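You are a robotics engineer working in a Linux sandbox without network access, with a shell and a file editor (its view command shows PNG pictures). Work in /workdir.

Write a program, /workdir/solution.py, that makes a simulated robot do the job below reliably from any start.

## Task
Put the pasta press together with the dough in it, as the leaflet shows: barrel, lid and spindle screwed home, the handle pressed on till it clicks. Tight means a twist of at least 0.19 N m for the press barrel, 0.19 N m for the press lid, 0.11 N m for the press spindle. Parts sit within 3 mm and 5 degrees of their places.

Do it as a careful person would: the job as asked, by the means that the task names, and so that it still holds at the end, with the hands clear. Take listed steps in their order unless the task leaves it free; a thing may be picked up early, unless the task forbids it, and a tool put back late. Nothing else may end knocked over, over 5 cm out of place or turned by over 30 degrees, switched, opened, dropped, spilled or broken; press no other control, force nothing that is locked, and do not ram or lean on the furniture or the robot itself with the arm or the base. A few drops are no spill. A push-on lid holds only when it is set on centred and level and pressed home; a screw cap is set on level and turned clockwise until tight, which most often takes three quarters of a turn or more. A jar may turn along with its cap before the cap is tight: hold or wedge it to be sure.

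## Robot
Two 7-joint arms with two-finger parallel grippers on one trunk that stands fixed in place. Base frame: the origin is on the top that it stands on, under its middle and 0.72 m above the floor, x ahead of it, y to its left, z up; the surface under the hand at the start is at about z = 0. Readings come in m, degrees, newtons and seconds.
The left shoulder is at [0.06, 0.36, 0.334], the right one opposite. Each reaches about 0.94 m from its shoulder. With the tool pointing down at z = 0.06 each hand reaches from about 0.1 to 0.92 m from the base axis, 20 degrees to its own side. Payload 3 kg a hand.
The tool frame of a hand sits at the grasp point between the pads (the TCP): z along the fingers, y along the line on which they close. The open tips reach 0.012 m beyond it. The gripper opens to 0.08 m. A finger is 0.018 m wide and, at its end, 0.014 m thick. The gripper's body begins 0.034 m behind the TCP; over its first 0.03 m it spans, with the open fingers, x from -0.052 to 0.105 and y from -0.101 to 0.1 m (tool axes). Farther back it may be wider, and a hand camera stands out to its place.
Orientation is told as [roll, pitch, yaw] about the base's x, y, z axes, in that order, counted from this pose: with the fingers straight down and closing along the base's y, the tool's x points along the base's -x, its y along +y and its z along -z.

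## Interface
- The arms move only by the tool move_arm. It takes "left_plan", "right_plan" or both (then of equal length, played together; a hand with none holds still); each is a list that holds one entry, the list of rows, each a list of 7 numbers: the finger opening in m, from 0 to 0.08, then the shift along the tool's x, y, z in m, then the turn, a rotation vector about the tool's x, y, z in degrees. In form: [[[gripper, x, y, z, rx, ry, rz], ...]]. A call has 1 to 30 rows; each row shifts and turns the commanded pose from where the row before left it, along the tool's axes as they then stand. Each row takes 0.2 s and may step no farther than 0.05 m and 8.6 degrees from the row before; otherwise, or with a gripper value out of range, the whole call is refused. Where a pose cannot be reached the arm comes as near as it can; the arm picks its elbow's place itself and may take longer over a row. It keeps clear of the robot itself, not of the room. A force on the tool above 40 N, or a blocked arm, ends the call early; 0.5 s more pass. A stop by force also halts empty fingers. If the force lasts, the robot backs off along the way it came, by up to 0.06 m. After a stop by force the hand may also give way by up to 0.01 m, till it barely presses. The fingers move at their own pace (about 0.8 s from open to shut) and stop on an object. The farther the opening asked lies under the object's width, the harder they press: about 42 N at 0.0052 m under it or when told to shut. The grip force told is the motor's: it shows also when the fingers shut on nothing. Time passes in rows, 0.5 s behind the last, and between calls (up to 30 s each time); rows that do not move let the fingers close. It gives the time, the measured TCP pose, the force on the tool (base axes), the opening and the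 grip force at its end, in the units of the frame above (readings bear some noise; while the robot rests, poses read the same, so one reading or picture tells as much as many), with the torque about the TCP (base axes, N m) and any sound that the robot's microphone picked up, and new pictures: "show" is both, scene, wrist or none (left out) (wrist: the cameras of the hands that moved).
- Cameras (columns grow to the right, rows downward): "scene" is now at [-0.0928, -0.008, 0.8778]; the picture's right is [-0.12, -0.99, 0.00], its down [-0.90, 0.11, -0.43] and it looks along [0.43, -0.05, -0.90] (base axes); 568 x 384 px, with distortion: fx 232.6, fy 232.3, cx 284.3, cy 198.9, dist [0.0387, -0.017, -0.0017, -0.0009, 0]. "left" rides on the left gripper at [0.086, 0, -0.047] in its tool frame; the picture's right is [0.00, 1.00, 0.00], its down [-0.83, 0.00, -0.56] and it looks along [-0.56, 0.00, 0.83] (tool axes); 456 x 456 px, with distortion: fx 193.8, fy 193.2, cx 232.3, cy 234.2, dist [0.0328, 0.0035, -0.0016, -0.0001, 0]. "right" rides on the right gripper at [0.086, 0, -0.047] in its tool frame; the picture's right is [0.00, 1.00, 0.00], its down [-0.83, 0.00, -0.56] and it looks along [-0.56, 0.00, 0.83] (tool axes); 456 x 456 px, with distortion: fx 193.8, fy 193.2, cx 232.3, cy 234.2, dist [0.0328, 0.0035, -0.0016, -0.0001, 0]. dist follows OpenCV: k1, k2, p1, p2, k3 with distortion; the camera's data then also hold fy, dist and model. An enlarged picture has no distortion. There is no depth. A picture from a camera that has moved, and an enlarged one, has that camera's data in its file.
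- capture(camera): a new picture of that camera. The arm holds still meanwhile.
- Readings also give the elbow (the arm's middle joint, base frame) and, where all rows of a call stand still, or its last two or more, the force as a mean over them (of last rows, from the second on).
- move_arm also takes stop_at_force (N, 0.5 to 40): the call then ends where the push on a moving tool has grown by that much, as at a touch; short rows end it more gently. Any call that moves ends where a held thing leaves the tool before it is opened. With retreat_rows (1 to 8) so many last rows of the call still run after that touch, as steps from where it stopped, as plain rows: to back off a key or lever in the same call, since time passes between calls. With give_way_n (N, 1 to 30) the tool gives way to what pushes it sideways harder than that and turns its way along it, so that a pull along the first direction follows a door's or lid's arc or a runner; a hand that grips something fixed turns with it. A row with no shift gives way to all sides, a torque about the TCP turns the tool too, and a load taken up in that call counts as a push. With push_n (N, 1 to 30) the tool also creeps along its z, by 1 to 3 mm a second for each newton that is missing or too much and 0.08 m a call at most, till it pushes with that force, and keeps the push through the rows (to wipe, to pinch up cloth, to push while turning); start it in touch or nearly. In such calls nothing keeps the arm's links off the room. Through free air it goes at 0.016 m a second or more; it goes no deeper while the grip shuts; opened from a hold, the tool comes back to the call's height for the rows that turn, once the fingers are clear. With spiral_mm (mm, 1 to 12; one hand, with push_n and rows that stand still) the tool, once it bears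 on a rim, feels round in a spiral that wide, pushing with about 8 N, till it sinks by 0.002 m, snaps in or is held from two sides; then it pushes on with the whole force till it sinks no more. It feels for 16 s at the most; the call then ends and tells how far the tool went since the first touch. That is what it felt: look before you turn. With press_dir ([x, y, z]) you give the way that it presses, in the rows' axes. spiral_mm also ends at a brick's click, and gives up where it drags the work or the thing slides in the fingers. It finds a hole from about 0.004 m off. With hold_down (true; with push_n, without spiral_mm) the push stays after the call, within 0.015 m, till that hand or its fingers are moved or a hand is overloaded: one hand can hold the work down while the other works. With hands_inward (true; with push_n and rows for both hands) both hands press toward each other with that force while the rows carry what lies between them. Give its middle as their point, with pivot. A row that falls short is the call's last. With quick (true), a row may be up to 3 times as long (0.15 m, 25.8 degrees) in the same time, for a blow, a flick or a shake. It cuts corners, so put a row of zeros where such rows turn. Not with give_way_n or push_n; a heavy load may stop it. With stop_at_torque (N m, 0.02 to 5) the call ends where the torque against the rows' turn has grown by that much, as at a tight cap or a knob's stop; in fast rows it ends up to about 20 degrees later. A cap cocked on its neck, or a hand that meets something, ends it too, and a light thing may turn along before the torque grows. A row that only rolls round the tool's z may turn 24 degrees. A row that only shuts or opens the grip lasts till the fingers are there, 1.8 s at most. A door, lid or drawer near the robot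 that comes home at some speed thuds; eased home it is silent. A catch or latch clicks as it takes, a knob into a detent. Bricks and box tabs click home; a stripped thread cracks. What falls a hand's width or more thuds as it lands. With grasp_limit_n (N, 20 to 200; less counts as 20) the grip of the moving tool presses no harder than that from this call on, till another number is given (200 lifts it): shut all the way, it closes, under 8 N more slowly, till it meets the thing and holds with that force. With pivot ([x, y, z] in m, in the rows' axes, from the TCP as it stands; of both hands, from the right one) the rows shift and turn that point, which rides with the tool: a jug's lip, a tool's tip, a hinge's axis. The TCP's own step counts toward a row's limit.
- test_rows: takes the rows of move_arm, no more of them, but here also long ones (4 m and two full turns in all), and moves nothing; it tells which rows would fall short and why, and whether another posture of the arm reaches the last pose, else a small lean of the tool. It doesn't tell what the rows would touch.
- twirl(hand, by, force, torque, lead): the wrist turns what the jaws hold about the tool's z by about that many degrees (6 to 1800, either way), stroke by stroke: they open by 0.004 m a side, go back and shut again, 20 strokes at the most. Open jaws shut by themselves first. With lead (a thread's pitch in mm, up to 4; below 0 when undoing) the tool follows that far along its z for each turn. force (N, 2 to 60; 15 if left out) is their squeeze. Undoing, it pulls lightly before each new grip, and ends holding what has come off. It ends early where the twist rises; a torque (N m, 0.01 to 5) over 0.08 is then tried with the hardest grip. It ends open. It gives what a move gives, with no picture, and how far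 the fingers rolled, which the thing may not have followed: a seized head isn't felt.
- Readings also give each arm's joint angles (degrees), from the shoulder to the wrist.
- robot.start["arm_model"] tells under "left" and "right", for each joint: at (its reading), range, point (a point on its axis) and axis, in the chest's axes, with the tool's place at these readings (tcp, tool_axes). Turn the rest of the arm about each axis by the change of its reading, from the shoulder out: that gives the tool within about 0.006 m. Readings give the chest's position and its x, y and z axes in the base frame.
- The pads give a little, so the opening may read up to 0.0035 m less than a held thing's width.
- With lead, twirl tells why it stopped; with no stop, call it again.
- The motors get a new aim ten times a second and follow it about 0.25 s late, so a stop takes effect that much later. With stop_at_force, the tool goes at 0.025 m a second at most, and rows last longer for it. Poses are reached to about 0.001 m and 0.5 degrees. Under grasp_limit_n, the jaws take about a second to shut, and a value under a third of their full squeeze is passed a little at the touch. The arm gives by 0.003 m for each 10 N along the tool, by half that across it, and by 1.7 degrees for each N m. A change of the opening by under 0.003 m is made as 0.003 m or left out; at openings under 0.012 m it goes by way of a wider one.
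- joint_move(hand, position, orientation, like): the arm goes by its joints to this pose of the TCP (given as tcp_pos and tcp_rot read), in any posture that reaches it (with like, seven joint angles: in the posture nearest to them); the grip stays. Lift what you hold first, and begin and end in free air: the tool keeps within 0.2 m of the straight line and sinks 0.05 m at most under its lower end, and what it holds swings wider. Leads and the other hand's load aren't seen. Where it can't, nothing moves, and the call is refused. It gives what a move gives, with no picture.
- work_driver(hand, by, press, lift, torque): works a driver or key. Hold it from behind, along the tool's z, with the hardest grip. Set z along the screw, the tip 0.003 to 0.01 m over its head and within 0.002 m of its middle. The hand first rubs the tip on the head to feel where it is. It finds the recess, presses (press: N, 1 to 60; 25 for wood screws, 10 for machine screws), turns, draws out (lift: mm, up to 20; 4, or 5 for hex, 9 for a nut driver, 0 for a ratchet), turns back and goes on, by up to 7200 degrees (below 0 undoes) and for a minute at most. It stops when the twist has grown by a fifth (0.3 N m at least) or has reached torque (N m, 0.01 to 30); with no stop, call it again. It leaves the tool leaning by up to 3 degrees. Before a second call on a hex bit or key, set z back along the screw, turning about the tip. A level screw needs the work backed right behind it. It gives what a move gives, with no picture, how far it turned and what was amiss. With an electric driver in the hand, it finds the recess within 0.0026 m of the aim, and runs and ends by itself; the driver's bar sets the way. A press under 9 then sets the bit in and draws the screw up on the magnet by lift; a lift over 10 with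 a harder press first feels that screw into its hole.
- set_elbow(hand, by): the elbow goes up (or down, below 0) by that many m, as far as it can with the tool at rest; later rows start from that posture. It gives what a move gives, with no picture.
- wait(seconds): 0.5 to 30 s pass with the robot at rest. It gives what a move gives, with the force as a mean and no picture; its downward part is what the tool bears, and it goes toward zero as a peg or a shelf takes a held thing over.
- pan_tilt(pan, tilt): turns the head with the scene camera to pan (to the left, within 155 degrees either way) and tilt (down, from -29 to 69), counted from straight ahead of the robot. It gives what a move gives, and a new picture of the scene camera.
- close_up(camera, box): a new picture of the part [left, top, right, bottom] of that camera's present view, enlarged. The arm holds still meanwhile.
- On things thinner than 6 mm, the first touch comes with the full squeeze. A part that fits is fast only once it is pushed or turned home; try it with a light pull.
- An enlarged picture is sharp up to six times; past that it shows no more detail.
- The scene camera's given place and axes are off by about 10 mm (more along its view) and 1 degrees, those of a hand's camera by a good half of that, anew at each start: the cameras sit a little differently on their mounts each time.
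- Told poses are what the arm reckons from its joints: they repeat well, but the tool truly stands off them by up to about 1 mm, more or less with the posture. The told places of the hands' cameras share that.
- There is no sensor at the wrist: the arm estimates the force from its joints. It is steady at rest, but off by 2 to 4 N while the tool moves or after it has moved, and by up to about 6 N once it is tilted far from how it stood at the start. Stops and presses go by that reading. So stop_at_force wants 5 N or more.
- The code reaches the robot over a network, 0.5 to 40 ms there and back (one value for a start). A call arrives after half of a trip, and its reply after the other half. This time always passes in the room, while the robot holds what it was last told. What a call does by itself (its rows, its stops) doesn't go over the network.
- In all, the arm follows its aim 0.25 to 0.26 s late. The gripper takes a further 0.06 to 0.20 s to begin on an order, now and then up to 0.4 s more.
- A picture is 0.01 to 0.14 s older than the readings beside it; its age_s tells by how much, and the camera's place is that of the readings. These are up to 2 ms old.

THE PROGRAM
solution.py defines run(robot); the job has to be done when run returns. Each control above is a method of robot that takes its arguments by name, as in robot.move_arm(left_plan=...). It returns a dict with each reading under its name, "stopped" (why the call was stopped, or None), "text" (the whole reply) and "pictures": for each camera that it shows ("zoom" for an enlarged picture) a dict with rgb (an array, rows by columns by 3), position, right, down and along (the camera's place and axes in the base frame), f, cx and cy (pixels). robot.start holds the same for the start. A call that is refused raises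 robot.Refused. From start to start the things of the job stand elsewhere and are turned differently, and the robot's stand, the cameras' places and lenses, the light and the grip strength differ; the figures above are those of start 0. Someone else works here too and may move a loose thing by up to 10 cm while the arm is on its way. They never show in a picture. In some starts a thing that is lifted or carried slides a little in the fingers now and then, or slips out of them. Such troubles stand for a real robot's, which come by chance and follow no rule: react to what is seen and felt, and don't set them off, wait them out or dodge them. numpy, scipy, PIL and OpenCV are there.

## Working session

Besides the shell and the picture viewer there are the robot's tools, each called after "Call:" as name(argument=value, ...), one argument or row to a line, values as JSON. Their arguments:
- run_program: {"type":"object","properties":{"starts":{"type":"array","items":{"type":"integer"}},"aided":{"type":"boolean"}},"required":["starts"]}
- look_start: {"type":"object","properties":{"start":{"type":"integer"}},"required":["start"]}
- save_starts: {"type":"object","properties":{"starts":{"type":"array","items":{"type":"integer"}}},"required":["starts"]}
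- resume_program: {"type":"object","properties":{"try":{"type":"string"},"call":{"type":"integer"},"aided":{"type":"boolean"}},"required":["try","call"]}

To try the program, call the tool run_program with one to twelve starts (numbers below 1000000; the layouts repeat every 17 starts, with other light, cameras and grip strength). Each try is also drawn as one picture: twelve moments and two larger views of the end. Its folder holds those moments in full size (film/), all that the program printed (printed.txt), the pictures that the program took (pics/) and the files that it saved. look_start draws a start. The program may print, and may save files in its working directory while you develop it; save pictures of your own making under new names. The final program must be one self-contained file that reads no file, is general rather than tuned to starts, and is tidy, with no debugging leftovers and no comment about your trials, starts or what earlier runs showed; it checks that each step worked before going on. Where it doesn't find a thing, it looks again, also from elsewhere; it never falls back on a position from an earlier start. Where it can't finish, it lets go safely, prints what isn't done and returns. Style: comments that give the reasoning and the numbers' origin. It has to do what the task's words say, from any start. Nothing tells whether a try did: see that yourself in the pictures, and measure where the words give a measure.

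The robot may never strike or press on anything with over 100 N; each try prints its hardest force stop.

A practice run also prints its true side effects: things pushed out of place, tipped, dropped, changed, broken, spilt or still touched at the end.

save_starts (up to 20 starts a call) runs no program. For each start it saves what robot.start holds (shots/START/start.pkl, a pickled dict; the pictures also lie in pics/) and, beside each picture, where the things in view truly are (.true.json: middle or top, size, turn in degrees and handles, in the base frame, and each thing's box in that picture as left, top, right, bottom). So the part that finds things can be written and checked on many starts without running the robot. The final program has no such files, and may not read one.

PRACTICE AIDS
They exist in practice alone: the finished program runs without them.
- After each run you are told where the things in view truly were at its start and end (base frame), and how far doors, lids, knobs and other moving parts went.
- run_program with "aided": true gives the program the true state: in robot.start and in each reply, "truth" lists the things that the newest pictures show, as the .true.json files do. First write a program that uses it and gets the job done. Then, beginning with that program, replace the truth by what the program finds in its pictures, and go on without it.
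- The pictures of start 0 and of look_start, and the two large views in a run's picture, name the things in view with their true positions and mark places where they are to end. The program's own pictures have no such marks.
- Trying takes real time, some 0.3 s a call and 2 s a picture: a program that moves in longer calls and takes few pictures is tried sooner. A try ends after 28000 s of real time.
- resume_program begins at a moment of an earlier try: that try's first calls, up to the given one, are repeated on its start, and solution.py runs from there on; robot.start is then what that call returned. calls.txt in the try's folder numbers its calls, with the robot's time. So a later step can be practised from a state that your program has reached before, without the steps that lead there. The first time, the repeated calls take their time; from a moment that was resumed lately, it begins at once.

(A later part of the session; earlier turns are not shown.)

View /tmp/m0.png

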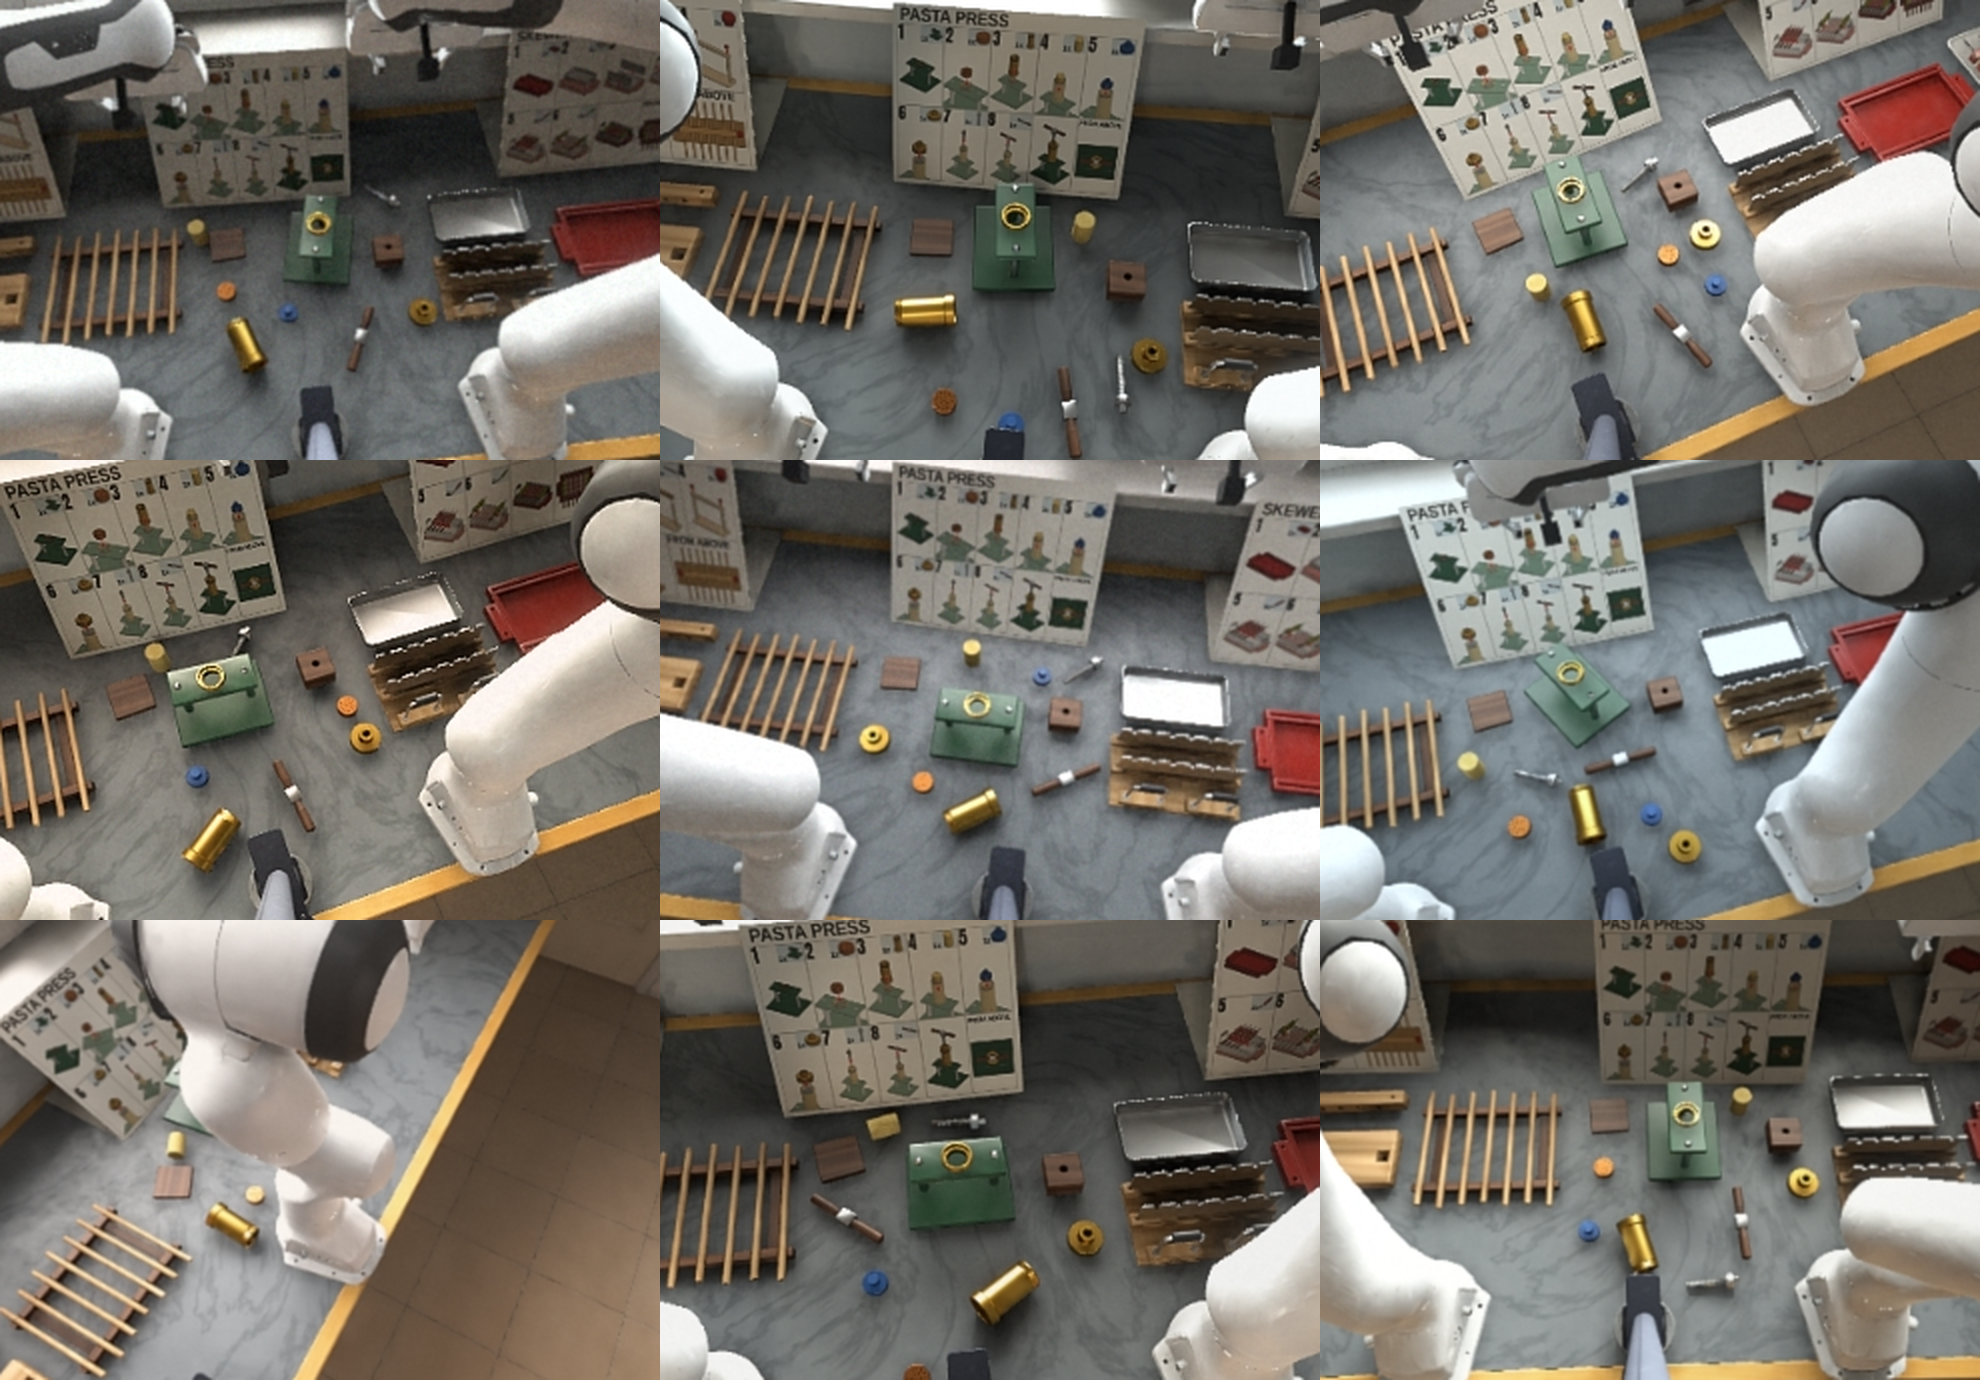

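View /tmp/m1.png

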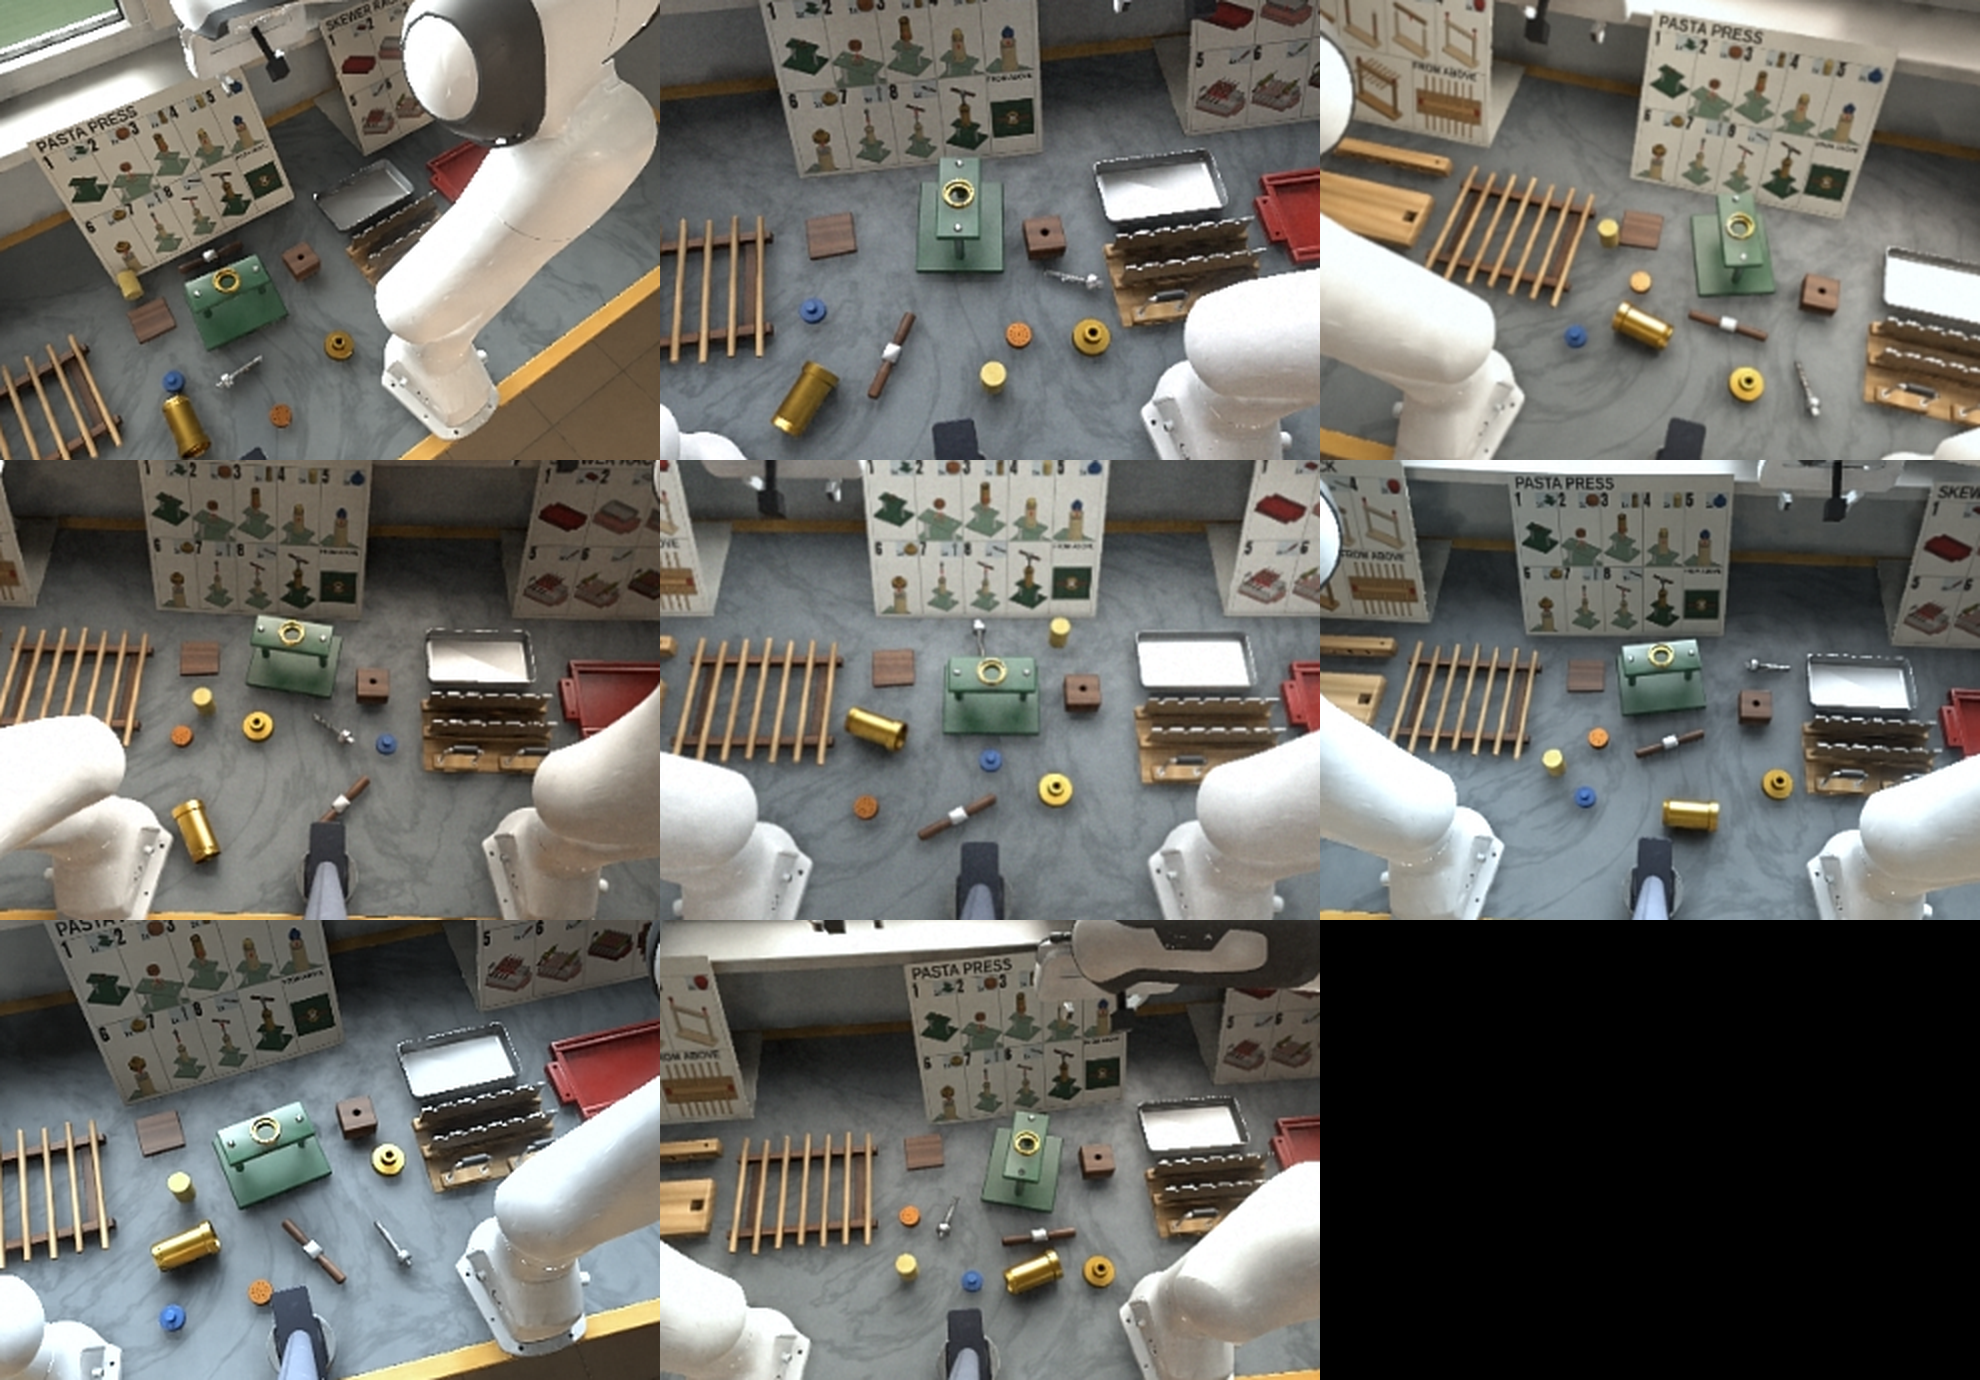

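```bash
mkdir -p /workdir/dev; cd /workdir; cat > solution.py <<'E'
import numpy as np, pickle
from scipy.spatial.transform import Rotation as Rot
from PIL import Image
R0=np.diag([-1.,1,-1])
def run(robot):
    st={'r':robot.start}
    def pose(h):
        r=st['r']; return np.array(r[h+'_tcp_pos']), Rot.from_euler('xyz',r[h+'_tcp_rot'],degrees=True).as_matrix()@R0
    def go(h,p,R,g=0.08):
        p0,Ra=pose(h); p=np.array(p)
        rv=Rot.from_matrix(Ra.T@R).as_rotvec()
        n=int(max(np.linalg.norm(p-p0)/0.04,np.degrees(np.linalg.norm(rv))/8,1))+1
        rows=[];Rc=Ra
        for i in range(n):
            rows.append([g,*(Rc.T@(p-p0)/n),*np.degrees(rv/n)]);Rc=Rc@Rot.from_rotvec(rv/n).as_matrix()
        for k in range(0,n,30):
            st['r']=robot.move_arm(**{h+'_plan':[[[float(x) for x in r] for r in rows[k:k+30]]]})
        print(h,p,st['r'][h+'_tcp_pos'],st['r'][h+'_tcp_rot'],st['r']['stopped'],st['r']['t'])
    def proj(pic,X):
        d=np.array(X)-pic['position'];z=d@pic['along']
        return pic['cx']+pic['f']*(d@pic['right'])/z,pic['cy']+pic['f']*(d@pic['down'])/z,z
    def zoom(cam,pic,X,rad,name):
        u,v,z=proj(pic,X);w=rad*pic['f']/z
        try:
            r=robot.close_up(camera=cam,box=[int(max(0,u-w)),int(max(0,v-w)),int(min(455,u+w)),int(min(455,v+w))])
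        except robot.Refused as e:
            print(e);return
        z=r['pictures']['zoom'];print(name,{k:(v if k!='rgb' else v.shape) for k,v in z.items()},r['t'])
        Image.fromarray(z['rgb']).save(name+'.png')
    print([k for k in robot.start],dir(robot))
    T={t['name']:t for t in robot.start['truth']} if isinstance(robot.start['truth'],list) else robot.start['truth']
    print(robot.start['truth'])
    E=lambda r,p,y:Rot.from_euler('xyz',[r,p,y],degrees=True).as_matrix()@R0
    go('right',[0.4,-0.35,0.35],R0)
    go('left',[0.45,0.06,0.24],E(0,-25,0))
    r=robot.capture(camera='left');print(r['text']);pic=r['pictures']['left']
    zoom('left',pic,[0.643,0.084,0.118],0.22,'leaf')
    for i,(y,z) in enumerate([(0.22,0.16),(0.08,0.16),(-0.06,0.16),(0.22,0.06),(0.08,0.06),(-0.06,0.06)]):
        zoom('left',pic,[0.643+(z-0.118)*0.6,y,z],0.085,'leaf%d'%i)
    for n,h in [('pasta press stand','left'),('bronze pasta die','left'),('pasta dough','left'),('press piston','left'),('press barrel','left'),('press lid','right'),('press spindle','right'),('press handle','right'),('spindle holder','right')]:
        c=np.array(T[n]['centre'])
        if n=='press lid': go('left',[0.35,0.35,0.35],R0)
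        if n=='pasta press stand': c[2]=0.1
        for k,(yaw) in enumerate([0,80 if h=='right' else -80]):
            R=E(0,0,yaw)
            p=c+np.array([0,0,0.13 if n!='pasta press stand' else 0.08])+R@np.array([0.02,0,0])
            go(h,[*pose(h)[0][:2],0.22],pose(h)[1]);go(h,[*p[:2],0.22],R);go(h,p,R)
            pic=robot.capture(camera=h)['pictures'][h]
            zoom(h,pic,c,max(T[n]['size'])*0.65 if n!='pasta press stand' else 0.045,n.replace(' ','_')+str(k))
E
```

```text
(no output)
```

Call:
run_program(
  starts=[0],
  aided=true,
)

```text
start 0: the program crashed; ended at 3 s after 4 calls; force stops 0; side effects: none; picture: runs/002_start0/film.png
truly, at the start (base frame, m): pasta press stand middle [0.389, -0.037, 0.055], turned -11.0 degrees; bronze pasta die middle [0.307, 0.162, 0.008], turned 10.0 degrees; pasta dough middle [0.444, 0.216, 0.025], turned -94.0 degrees; press piston middle [0.247, 0.04, 0.013], turned 76.0 degrees; press barrel middle [0.184, 0.125, 0.026], turned 20.0 degrees; press lid middle [0.218, -0.228, 0.017], turned 100.0 degrees; press spindle middle [0.505, -0.192, 0.011], turned 117.0 degrees; press handle middle [0.179, -0.098, 0.01], turned 156.0 degrees; pasta press leaflet middle [0.643, 0.084, 0.118], turned -92.0 degrees; dough board middle [0.42, 0.16, 0.005], turned -86.0 degrees; drying rod middle [0.345, 0.269, 0.017], turned -90.0 degrees; drying rod middle [0.35, 0.309, 0.017], turned -90.0 degrees; spindle holder middle [0.36, -0.18, 0.018], turned -90.0 degrees; drying rod middle [0.348, 0.349, 0.017], turned -90.0 degrees; drying rod middle [0.355, 0.389, 0.017], turned -90.0 degrees; rod rest middle [0.35, 0.388, 0.01], turned -90.0 degrees
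truly, at the end (base frame, m): pasta press stand middle [0.389, -0.037, 0.055], turned -11.0 degrees; bronze pasta die middle [0.307, 0.162, 0.008], turned 10.0 degrees; pasta dough middle [0.444, 0.216, 0.025], turned -94.0 degrees; press piston middle [0.247, 0.04, 0.013], turned 76.0 degrees; press barrel middle [0.184, 0.125, 0.026], turned 20.0 degrees; press lid middle [0.218, -0.228, 0.017], turned 100.0 degrees; press spindle middle [0.505, -0.192, 0.011], turned 117.0 degrees; press handle middle [0.179, -0.098, 0.01], turned 156.0 degrees; pasta press leaflet middle [0.643, 0.084, 0.118], turned -92.0 degrees; dough board middle [0.42, 0.16, 0.005], turned -86.0 degrees; drying rod middle [0.345, 0.269, 0.017], turned -90.0 degrees; notched rail middle [0.322, -0.39, 0.036], turned -90.0 degrees; spindle holder middle [0.36, -0.18, 0.018], turned -90.0 degrees; notched rail middle [0.267, -0.39, 0.036], turned -90.0 degrees; rack handle middle [0.209, -0.33, 0.045], turned 0.0 degrees; drip pan middle [0.428, -0.39, 0.013], turned -90.0 degrees
ess barrel', 'centre': [0.184, 0.125, 0.026], 'size': [0.054, 0.054, 0.095], 'yaw': 20.0, 'tilt': 93, 'foot_top_z': [-0.004, 0.055]}, {'name': 'press lid', 'centre': [0.218, -0.228, 0.017], 'size': [0.055, 0.055, 0.034], 'yaw': 100.0, 'tilt': 0, 'foot_top_z': [0.0, 0.034]}, {'name': 'press spindle', 'centre': [0.505, -0.192, 0.011], 'size': [0.026, 0.026, 0.094], 'yaw': 117.0, 'tilt': 84, 'foot_top_z': [-0.011, 0.032]}, {'name': 'press handle', 'centre': [0.179, -0.098, 0.01], 'size': [0.14, 0.022, 0.019], 'yaw': 156.0, 'tilt': 0, 'foot_top_z': [0.0, 0.019]}, {'name': 'pasta press leaflet', 'centre': [0.643, 0.084, 0.118], 'size': [0.42, 0.235, 0.236], 'yaw': -92.0, 'tilt': 0, 'foot_top_z': [0.0, 0.236]}, {'name': 'dough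 board', 'centre': [0.42, 0.16, 0.005], 'size': [0.075, 0.075, 0.01], 'yaw': -86.0, 'tilt': 0, 'foot_top_z': [0.0, 0.01]}, {'name': 'drying rod', 'centre': [0.345, 0.269, 0.017], 'size': [0.01, 0.24, 0.01], 'yaw': -90.0, 'tilt': 11, 'foot_top_z': [0.011, 0.023]}, {'name': 'drying rod', 'centre': [0.35, 0.309, 0.017], 'size': [0.01, 0.24, 0.01], 'yaw': -90.0, 'tilt': 11, 'foot_top_z': [0.011, 0.023]}, {'name': 'spindle holder', 'centre': [0.36, -0.18, 0.018], 'size': [0.06, 0.06, 0.036], 'yaw': -90.0, 'tilt': 0, 'foot_top_z': [0.0, 0.036]}, {'name': 'drying rod', 'centre': [0.348, 0.349, 0.017], 'size': [0.01, 0.24, 0.01], 'yaw': -90.0, 'tilt': 11, 'foot_top_z': [0.011, 0.023]}, {'name': 'drying rod', 'centre': [0.355, 0.389, 0.017], 'size': [0.01, 0.24, 0.01], 'yaw': -90.0, 'tilt': 11, 'foot_top_z': [0.011, 0.023]}, {'name': 'rod rest', 'centre': [0.35, 0.388, 0.01], 'size': [0.27, 0.174, 0.019], 'yaw': -90.0, 'tilt': 0, 'foot_top_z': [0.0, 0.019]}]
right [ 0.4  -0.35  0.35] [0.3994, -0.3502, 0.3496] [0.2, -0.1, 0.0] None 1.5
left [0.45 0.06 0.24] [0.4495, 0.0601, 0.24] [0.0, -24.8, 0.2] None 3.0
taken
Traceback (most recent call last):
  File "solution.py", line 37, in run
    zoom('left',pic,[0.643,0.084,0.118],0.22,'leaf')
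    ~~~~^^^^^^^^^^^^^^^^^^^^^^^^^^^^^^^^^^^^^^^^^^^^
  File "solution.py", line 28, in zoom
    z=r['pictures']['zoom'];print(name,{k:(v if k!='rgb' else v.shape) for k,v in z.items()},r['t'])
                                                                                             ~^^^^^
KeyError: 't'
```

```bash
cd /workdir; sed -i "s/for k,v in z.items()},r\['t'\])/for k,v in z.items()},list(r))/" solution.py; ls -R runs/002_start0; cat runs/002_start0/calls.txt; head -c 600 runs/002_start0/printed.txt
```

```text
runs/002_start0:
calls.txt
film
film.png
pics
printed.txt
solution.py

runs/002_start0/film:
00_0s.png
01_0s.png
02_0s.png
03_0s.png
04_0s.png
05_0s.png
06_3s.png
07_3s.png
08_3s.png
09_3s.png
10_3s.png
11_3s.png

runs/002_start0/pics:
000_left.json
000_left.png
000_right.json
000_right.png
000_scene.json
000_scene.png
003_left.json
003_left.png
004_zoom.json
004_zoom.png
1 1.5 s move_arm
2 3.0 s move_arm
3 3.0 s capture
4 3.0 s close_up
['stopped', 'text', 't', 'left_tcp_pos', 'left_tcp_rot', 'left_ft_force', 'left_wrist_torque', 'left_gripper_width', 'left_gripper_force', 'left_joint angles', 'left_elbow', 'right_tcp_pos', 'right_tcp_rot', 'right_ft_force', 'right_wrist_torque', 'right_gripper_width', 'right_gripper_force', 'right_joint angles', 'right_elbow', 'chest position', 'chest axes', 'head pan, tilt', 'truth', 'pictures', 'arm_model'] ['Refused', '__class__', '__copy__', '__deepcopy__', '__delattr__', '__dict__', '__dir__', '__doc__', '__eq__', '__firstlineno__', '__format__', '__ge__', '__getattr__', '__getattribute
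```

Call:
run_program(
  starts=[0],
  aided=true,
)

```text
start 0: the program ran to its end; ended at 87 s after 101 calls; force stops 0; side effects: none; picture: runs/003_start0/film.png
truly, at the start (base frame, m): pasta press stand middle [0.389, -0.037, 0.055], turned -11.0 degrees; bronze pasta die middle [0.307, 0.162, 0.008], turned 10.0 degrees; pasta dough middle [0.444, 0.216, 0.025], turned -94.0 degrees; press piston middle [0.247, 0.04, 0.013], turned 76.0 degrees; press barrel middle [0.184, 0.125, 0.026], turned 20.0 degrees; press lid middle [0.218, -0.228, 0.017], turned 100.0 degrees; press spindle middle [0.505, -0.192, 0.011], turned 117.0 degrees; press handle middle [0.179, -0.098, 0.01], turned 156.0 degrees; pasta press leaflet middle [0.643, 0.084, 0.118], turned -92.0 degrees; dough board middle [0.42, 0.16, 0.005], turned -86.0 degrees; drying rod middle [0.345, 0.269, 0.017], turned -90.0 degrees; drying rod middle [0.35, 0.309, 0.017], turned -90.0 degrees; spindle holder middle [0.36, -0.18, 0.018], turned -90.0 degrees; drying rod middle [0.348, 0.349, 0.017], turned -90.0 degrees; drying rod middle [0.355, 0.389, 0.017], turned -90.0 degrees; rod rest middle [0.35, 0.388, 0.01], turned -90.0 degrees
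truly, at the end (base frame, m): pasta press stand middle [0.389, -0.037, 0.055], turned -11.0 degrees; bronze pasta die middle [0.307, 0.162, 0.008], turned 10.0 degrees; pasta dough middle [0.444, 0.216, 0.025], turned -94.0 degrees; press piston middle [0.247, 0.04, 0.013], turned 76.0 degrees; press barrel middle [0.184, 0.125, 0.026], turned 20.0 degrees; press lid middle [0.218, -0.228, 0.017], turned 100.0 degrees; press spindle middle [0.505, -0.192, 0.011], turned 117.0 degrees; press handle middle [0.179, -0.098, 0.01], turned 156.0 degrees; spindle holder middle [0.36, -0.18, 0.018], turned -90.0 degrees; rack handle middle [0.209, -0.33, 0.045], turned 0.0 degrees; notched rail middle [0.322, -0.39, 0.036], turned -90.0 degrees; notched rail middle [0.267, -0.39, 0.036], turned -90.0 degrees; drip pan middle [0.428, -0.39, 0.013], turned -90.0 degrees; rail holder middle [0.265, -0.39, 0.01], turned -90.0 degrees; rack handle middle [0.209, -0.45, 0.045], turned 0.0 degrees; drying rod middle [0.348, 0.349, 0.017], turned -90.0 degrees
0.212   0.22  ] [0.501, -0.2115, 0.2195] [0.0, 0.2, 80.2] None 69.5
right [ 0.159 -0.098  0.22 ] [0.1592, -0.0968, 0.2204] [0.0, -0.3, -0.4] None 72.2
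right [ 0.159 -0.098  0.14 ] [0.1583, -0.0984, 0.1393] [0.0, 0.4, 0.2] None 73.3
press_handle0 {'position': array([ 0.0735, -0.0981,  0.1882]), 'right': array([-2.2e-03,  1.0e+00, -4.0e-04]), 'down': array([0.8306, 0.002 , 0.5568]), 'along': array([ 0.5568,  0.0009, -0.8307]), 'f': 520.3, 'cx': 229.9, 'cy': 257.1, 'age_s': 0.04, 'rgb': (456, 456, 3)} ['stopped', 'text', '2.68 times; it has an f, cx and cy of its own', 'truth', 'pictures']
right [ 0.1583 -0.0984  0.22  ] [0.1583, -0.0983, 0.2206] [0.1, 0.2, 0.2] None 74.5
right [ 0.17552704 -0.11769616  0.22      ] [0.1757, -0.1174, 0.2191] [0.0, 0.2, 80.4] None 77.0
right [ 0.17552704 -0.11769616  0.14      ] [0.1746, -0.1179, 0.1405] [-0.1, -0.2, 79.8] None 78.1
press_handle1 {'position': array([ 0.1599, -0.2019,  0.1889]), 'right': array([-9.841e-01,  1.778e-01, -3.000e-04]), 'down': array([0.1464, 0.8117, 0.5654]), 'along': array([ 0.1008,  0.5563, -0.8248]), 'f': 520.3, 'cx': 229.9, 'cy': 262.3, 'age_s': 0.017, 'rgb': (456, 456, 3)} ['stopped', 'text', '2.68 times; it has an f, cx and cy of its own', 'truth', 'pictures']
right [ 0.1746 -0.1179  0.22  ] [0.1757, -0.1174, 0.2194] [-0.1, -0.4, 79.7] None 79.1
right [ 0.34 -0.18  0.22] [0.3398, -0.1807, 0.2195] [-0.3, 0.1, -0.1] None 81.6
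right [ 0.34  -0.18   0.148] [0.3393, -0.1797, 0.1487] [0.2, 0.2, 0.1] None 82.5
spindle_holder0 {'position': array([ 0.2543, -0.1795,  0.1976]), 'right': array([-2.0e-04,  1.0e+00,  3.7e-03]), 'down': array([ 0.8295, -0.0019,  0.5585]), 'along': array([ 0.5586,  0.0033, -0.8295]), 'f': 1212.2, 'cx': 239.0, 'cy': 303.8, 'age_s': 0.012, 'rgb': (456, 456, 3)} ['stopped', 'text', '6.25 times; it has an f, cx and cy of its own', 'truth', 'pictures']
right [ 0.3393 -0.1797  0.22  ] [0.3397, -0.1803, 0.2196] [0.2, 0.0, 0.1] None 83.5
right [ 0.35652704 -0.19969616  0.22      ] [0.3569, -0.1995, 0.2191] [0.1, 0.1, 80.2] None 86.0
right [ 0.35652704 -0.19969616  0.148     ] [0.356, -0.1995, 0.1485] [0.1, 0.2, 80.0] None 86.9
spindle_holder1 {'position': array([ 0.3417, -0.2834,  0.197 ]), 'right': array([-0.9846,  0.175 ,  0.0017]), 'down': array([0.1459, 0.8152, 0.5604]), 'along': array([ 0.0966,  0.552 , -0.8283]), 'f': 1209.6, 'cx': 233.0, 'cy': 306.8, 'age_s': 0.031, 'rgb': (456, 456, 3)} ['stopped', 'text', '6.24 times; it has an f, cx and cy of its own', 'truth', 'pictures']
```

```bash
cd /workdir; ls runs/003_start0; cat > dev/mont.py <<'E'
import sys
from PIL import Image
def mont(files,out,cols,size=None,rot=0):
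    ims=[Image.open(f).convert('RGB').rotate(rot) for f in files]
    if size: ims=[i.resize((size,int(size*i.height/i.width)),Image.LANCZOS) for i in ims]
    w=max(i.width for i in ims);h=max(i.height for i in ims)
    M=Image.new('RGB',(w*cols,h*((len(ims)+cols-1)//cols)))
    for k,i in enumerate(ims): M.paste(i,(w*(k%cols),h*(k//cols)))
    M.save(out)
if __name__=='__main__':
    mont(sys.argv[5:],sys.argv[1],int(sys.argv[2]),int(sys.argv[3]),int(sys.argv[4]))
E
d=runs/003_start0; [ -d $d/files ] && d=$d/files; python3 dev/mont.py /tmp/a.png 3 620 180 $d/leaf[0-5].png;  python3 dev/mont.py /tmp/b.png 4 480 180 $d/pasta_*.png $d/bronze*.png $d/press_piston*; python3 dev/mont.py /tmp/c.png 4 480 180 $d/press_barrel* $d/press_lid* $d/press_spindle* $d/press_handle* $d/spindle_h*
```

```text
bronze_pasta_die0.png
bronze_pasta_die1.png
calls.txt
film
film.png
leaf.png
leaf0.png
leaf1.png
leaf2.png
leaf3.png
leaf4.png
leaf5.png
pasta_dough0.png
pasta_dough1.png
pasta_press_stand0.png
pasta_press_stand1.png
pics
press_barrel0.png
press_barrel1.png
press_handle0.png
press_handle1.png
press_lid0.png
press_lid1.png
press_piston0.png
press_piston1.png
press_spindle0.png
press_spindle1.png
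printed.txt
solution.py
spindle_holder0.png
spindle_holder1.png
```

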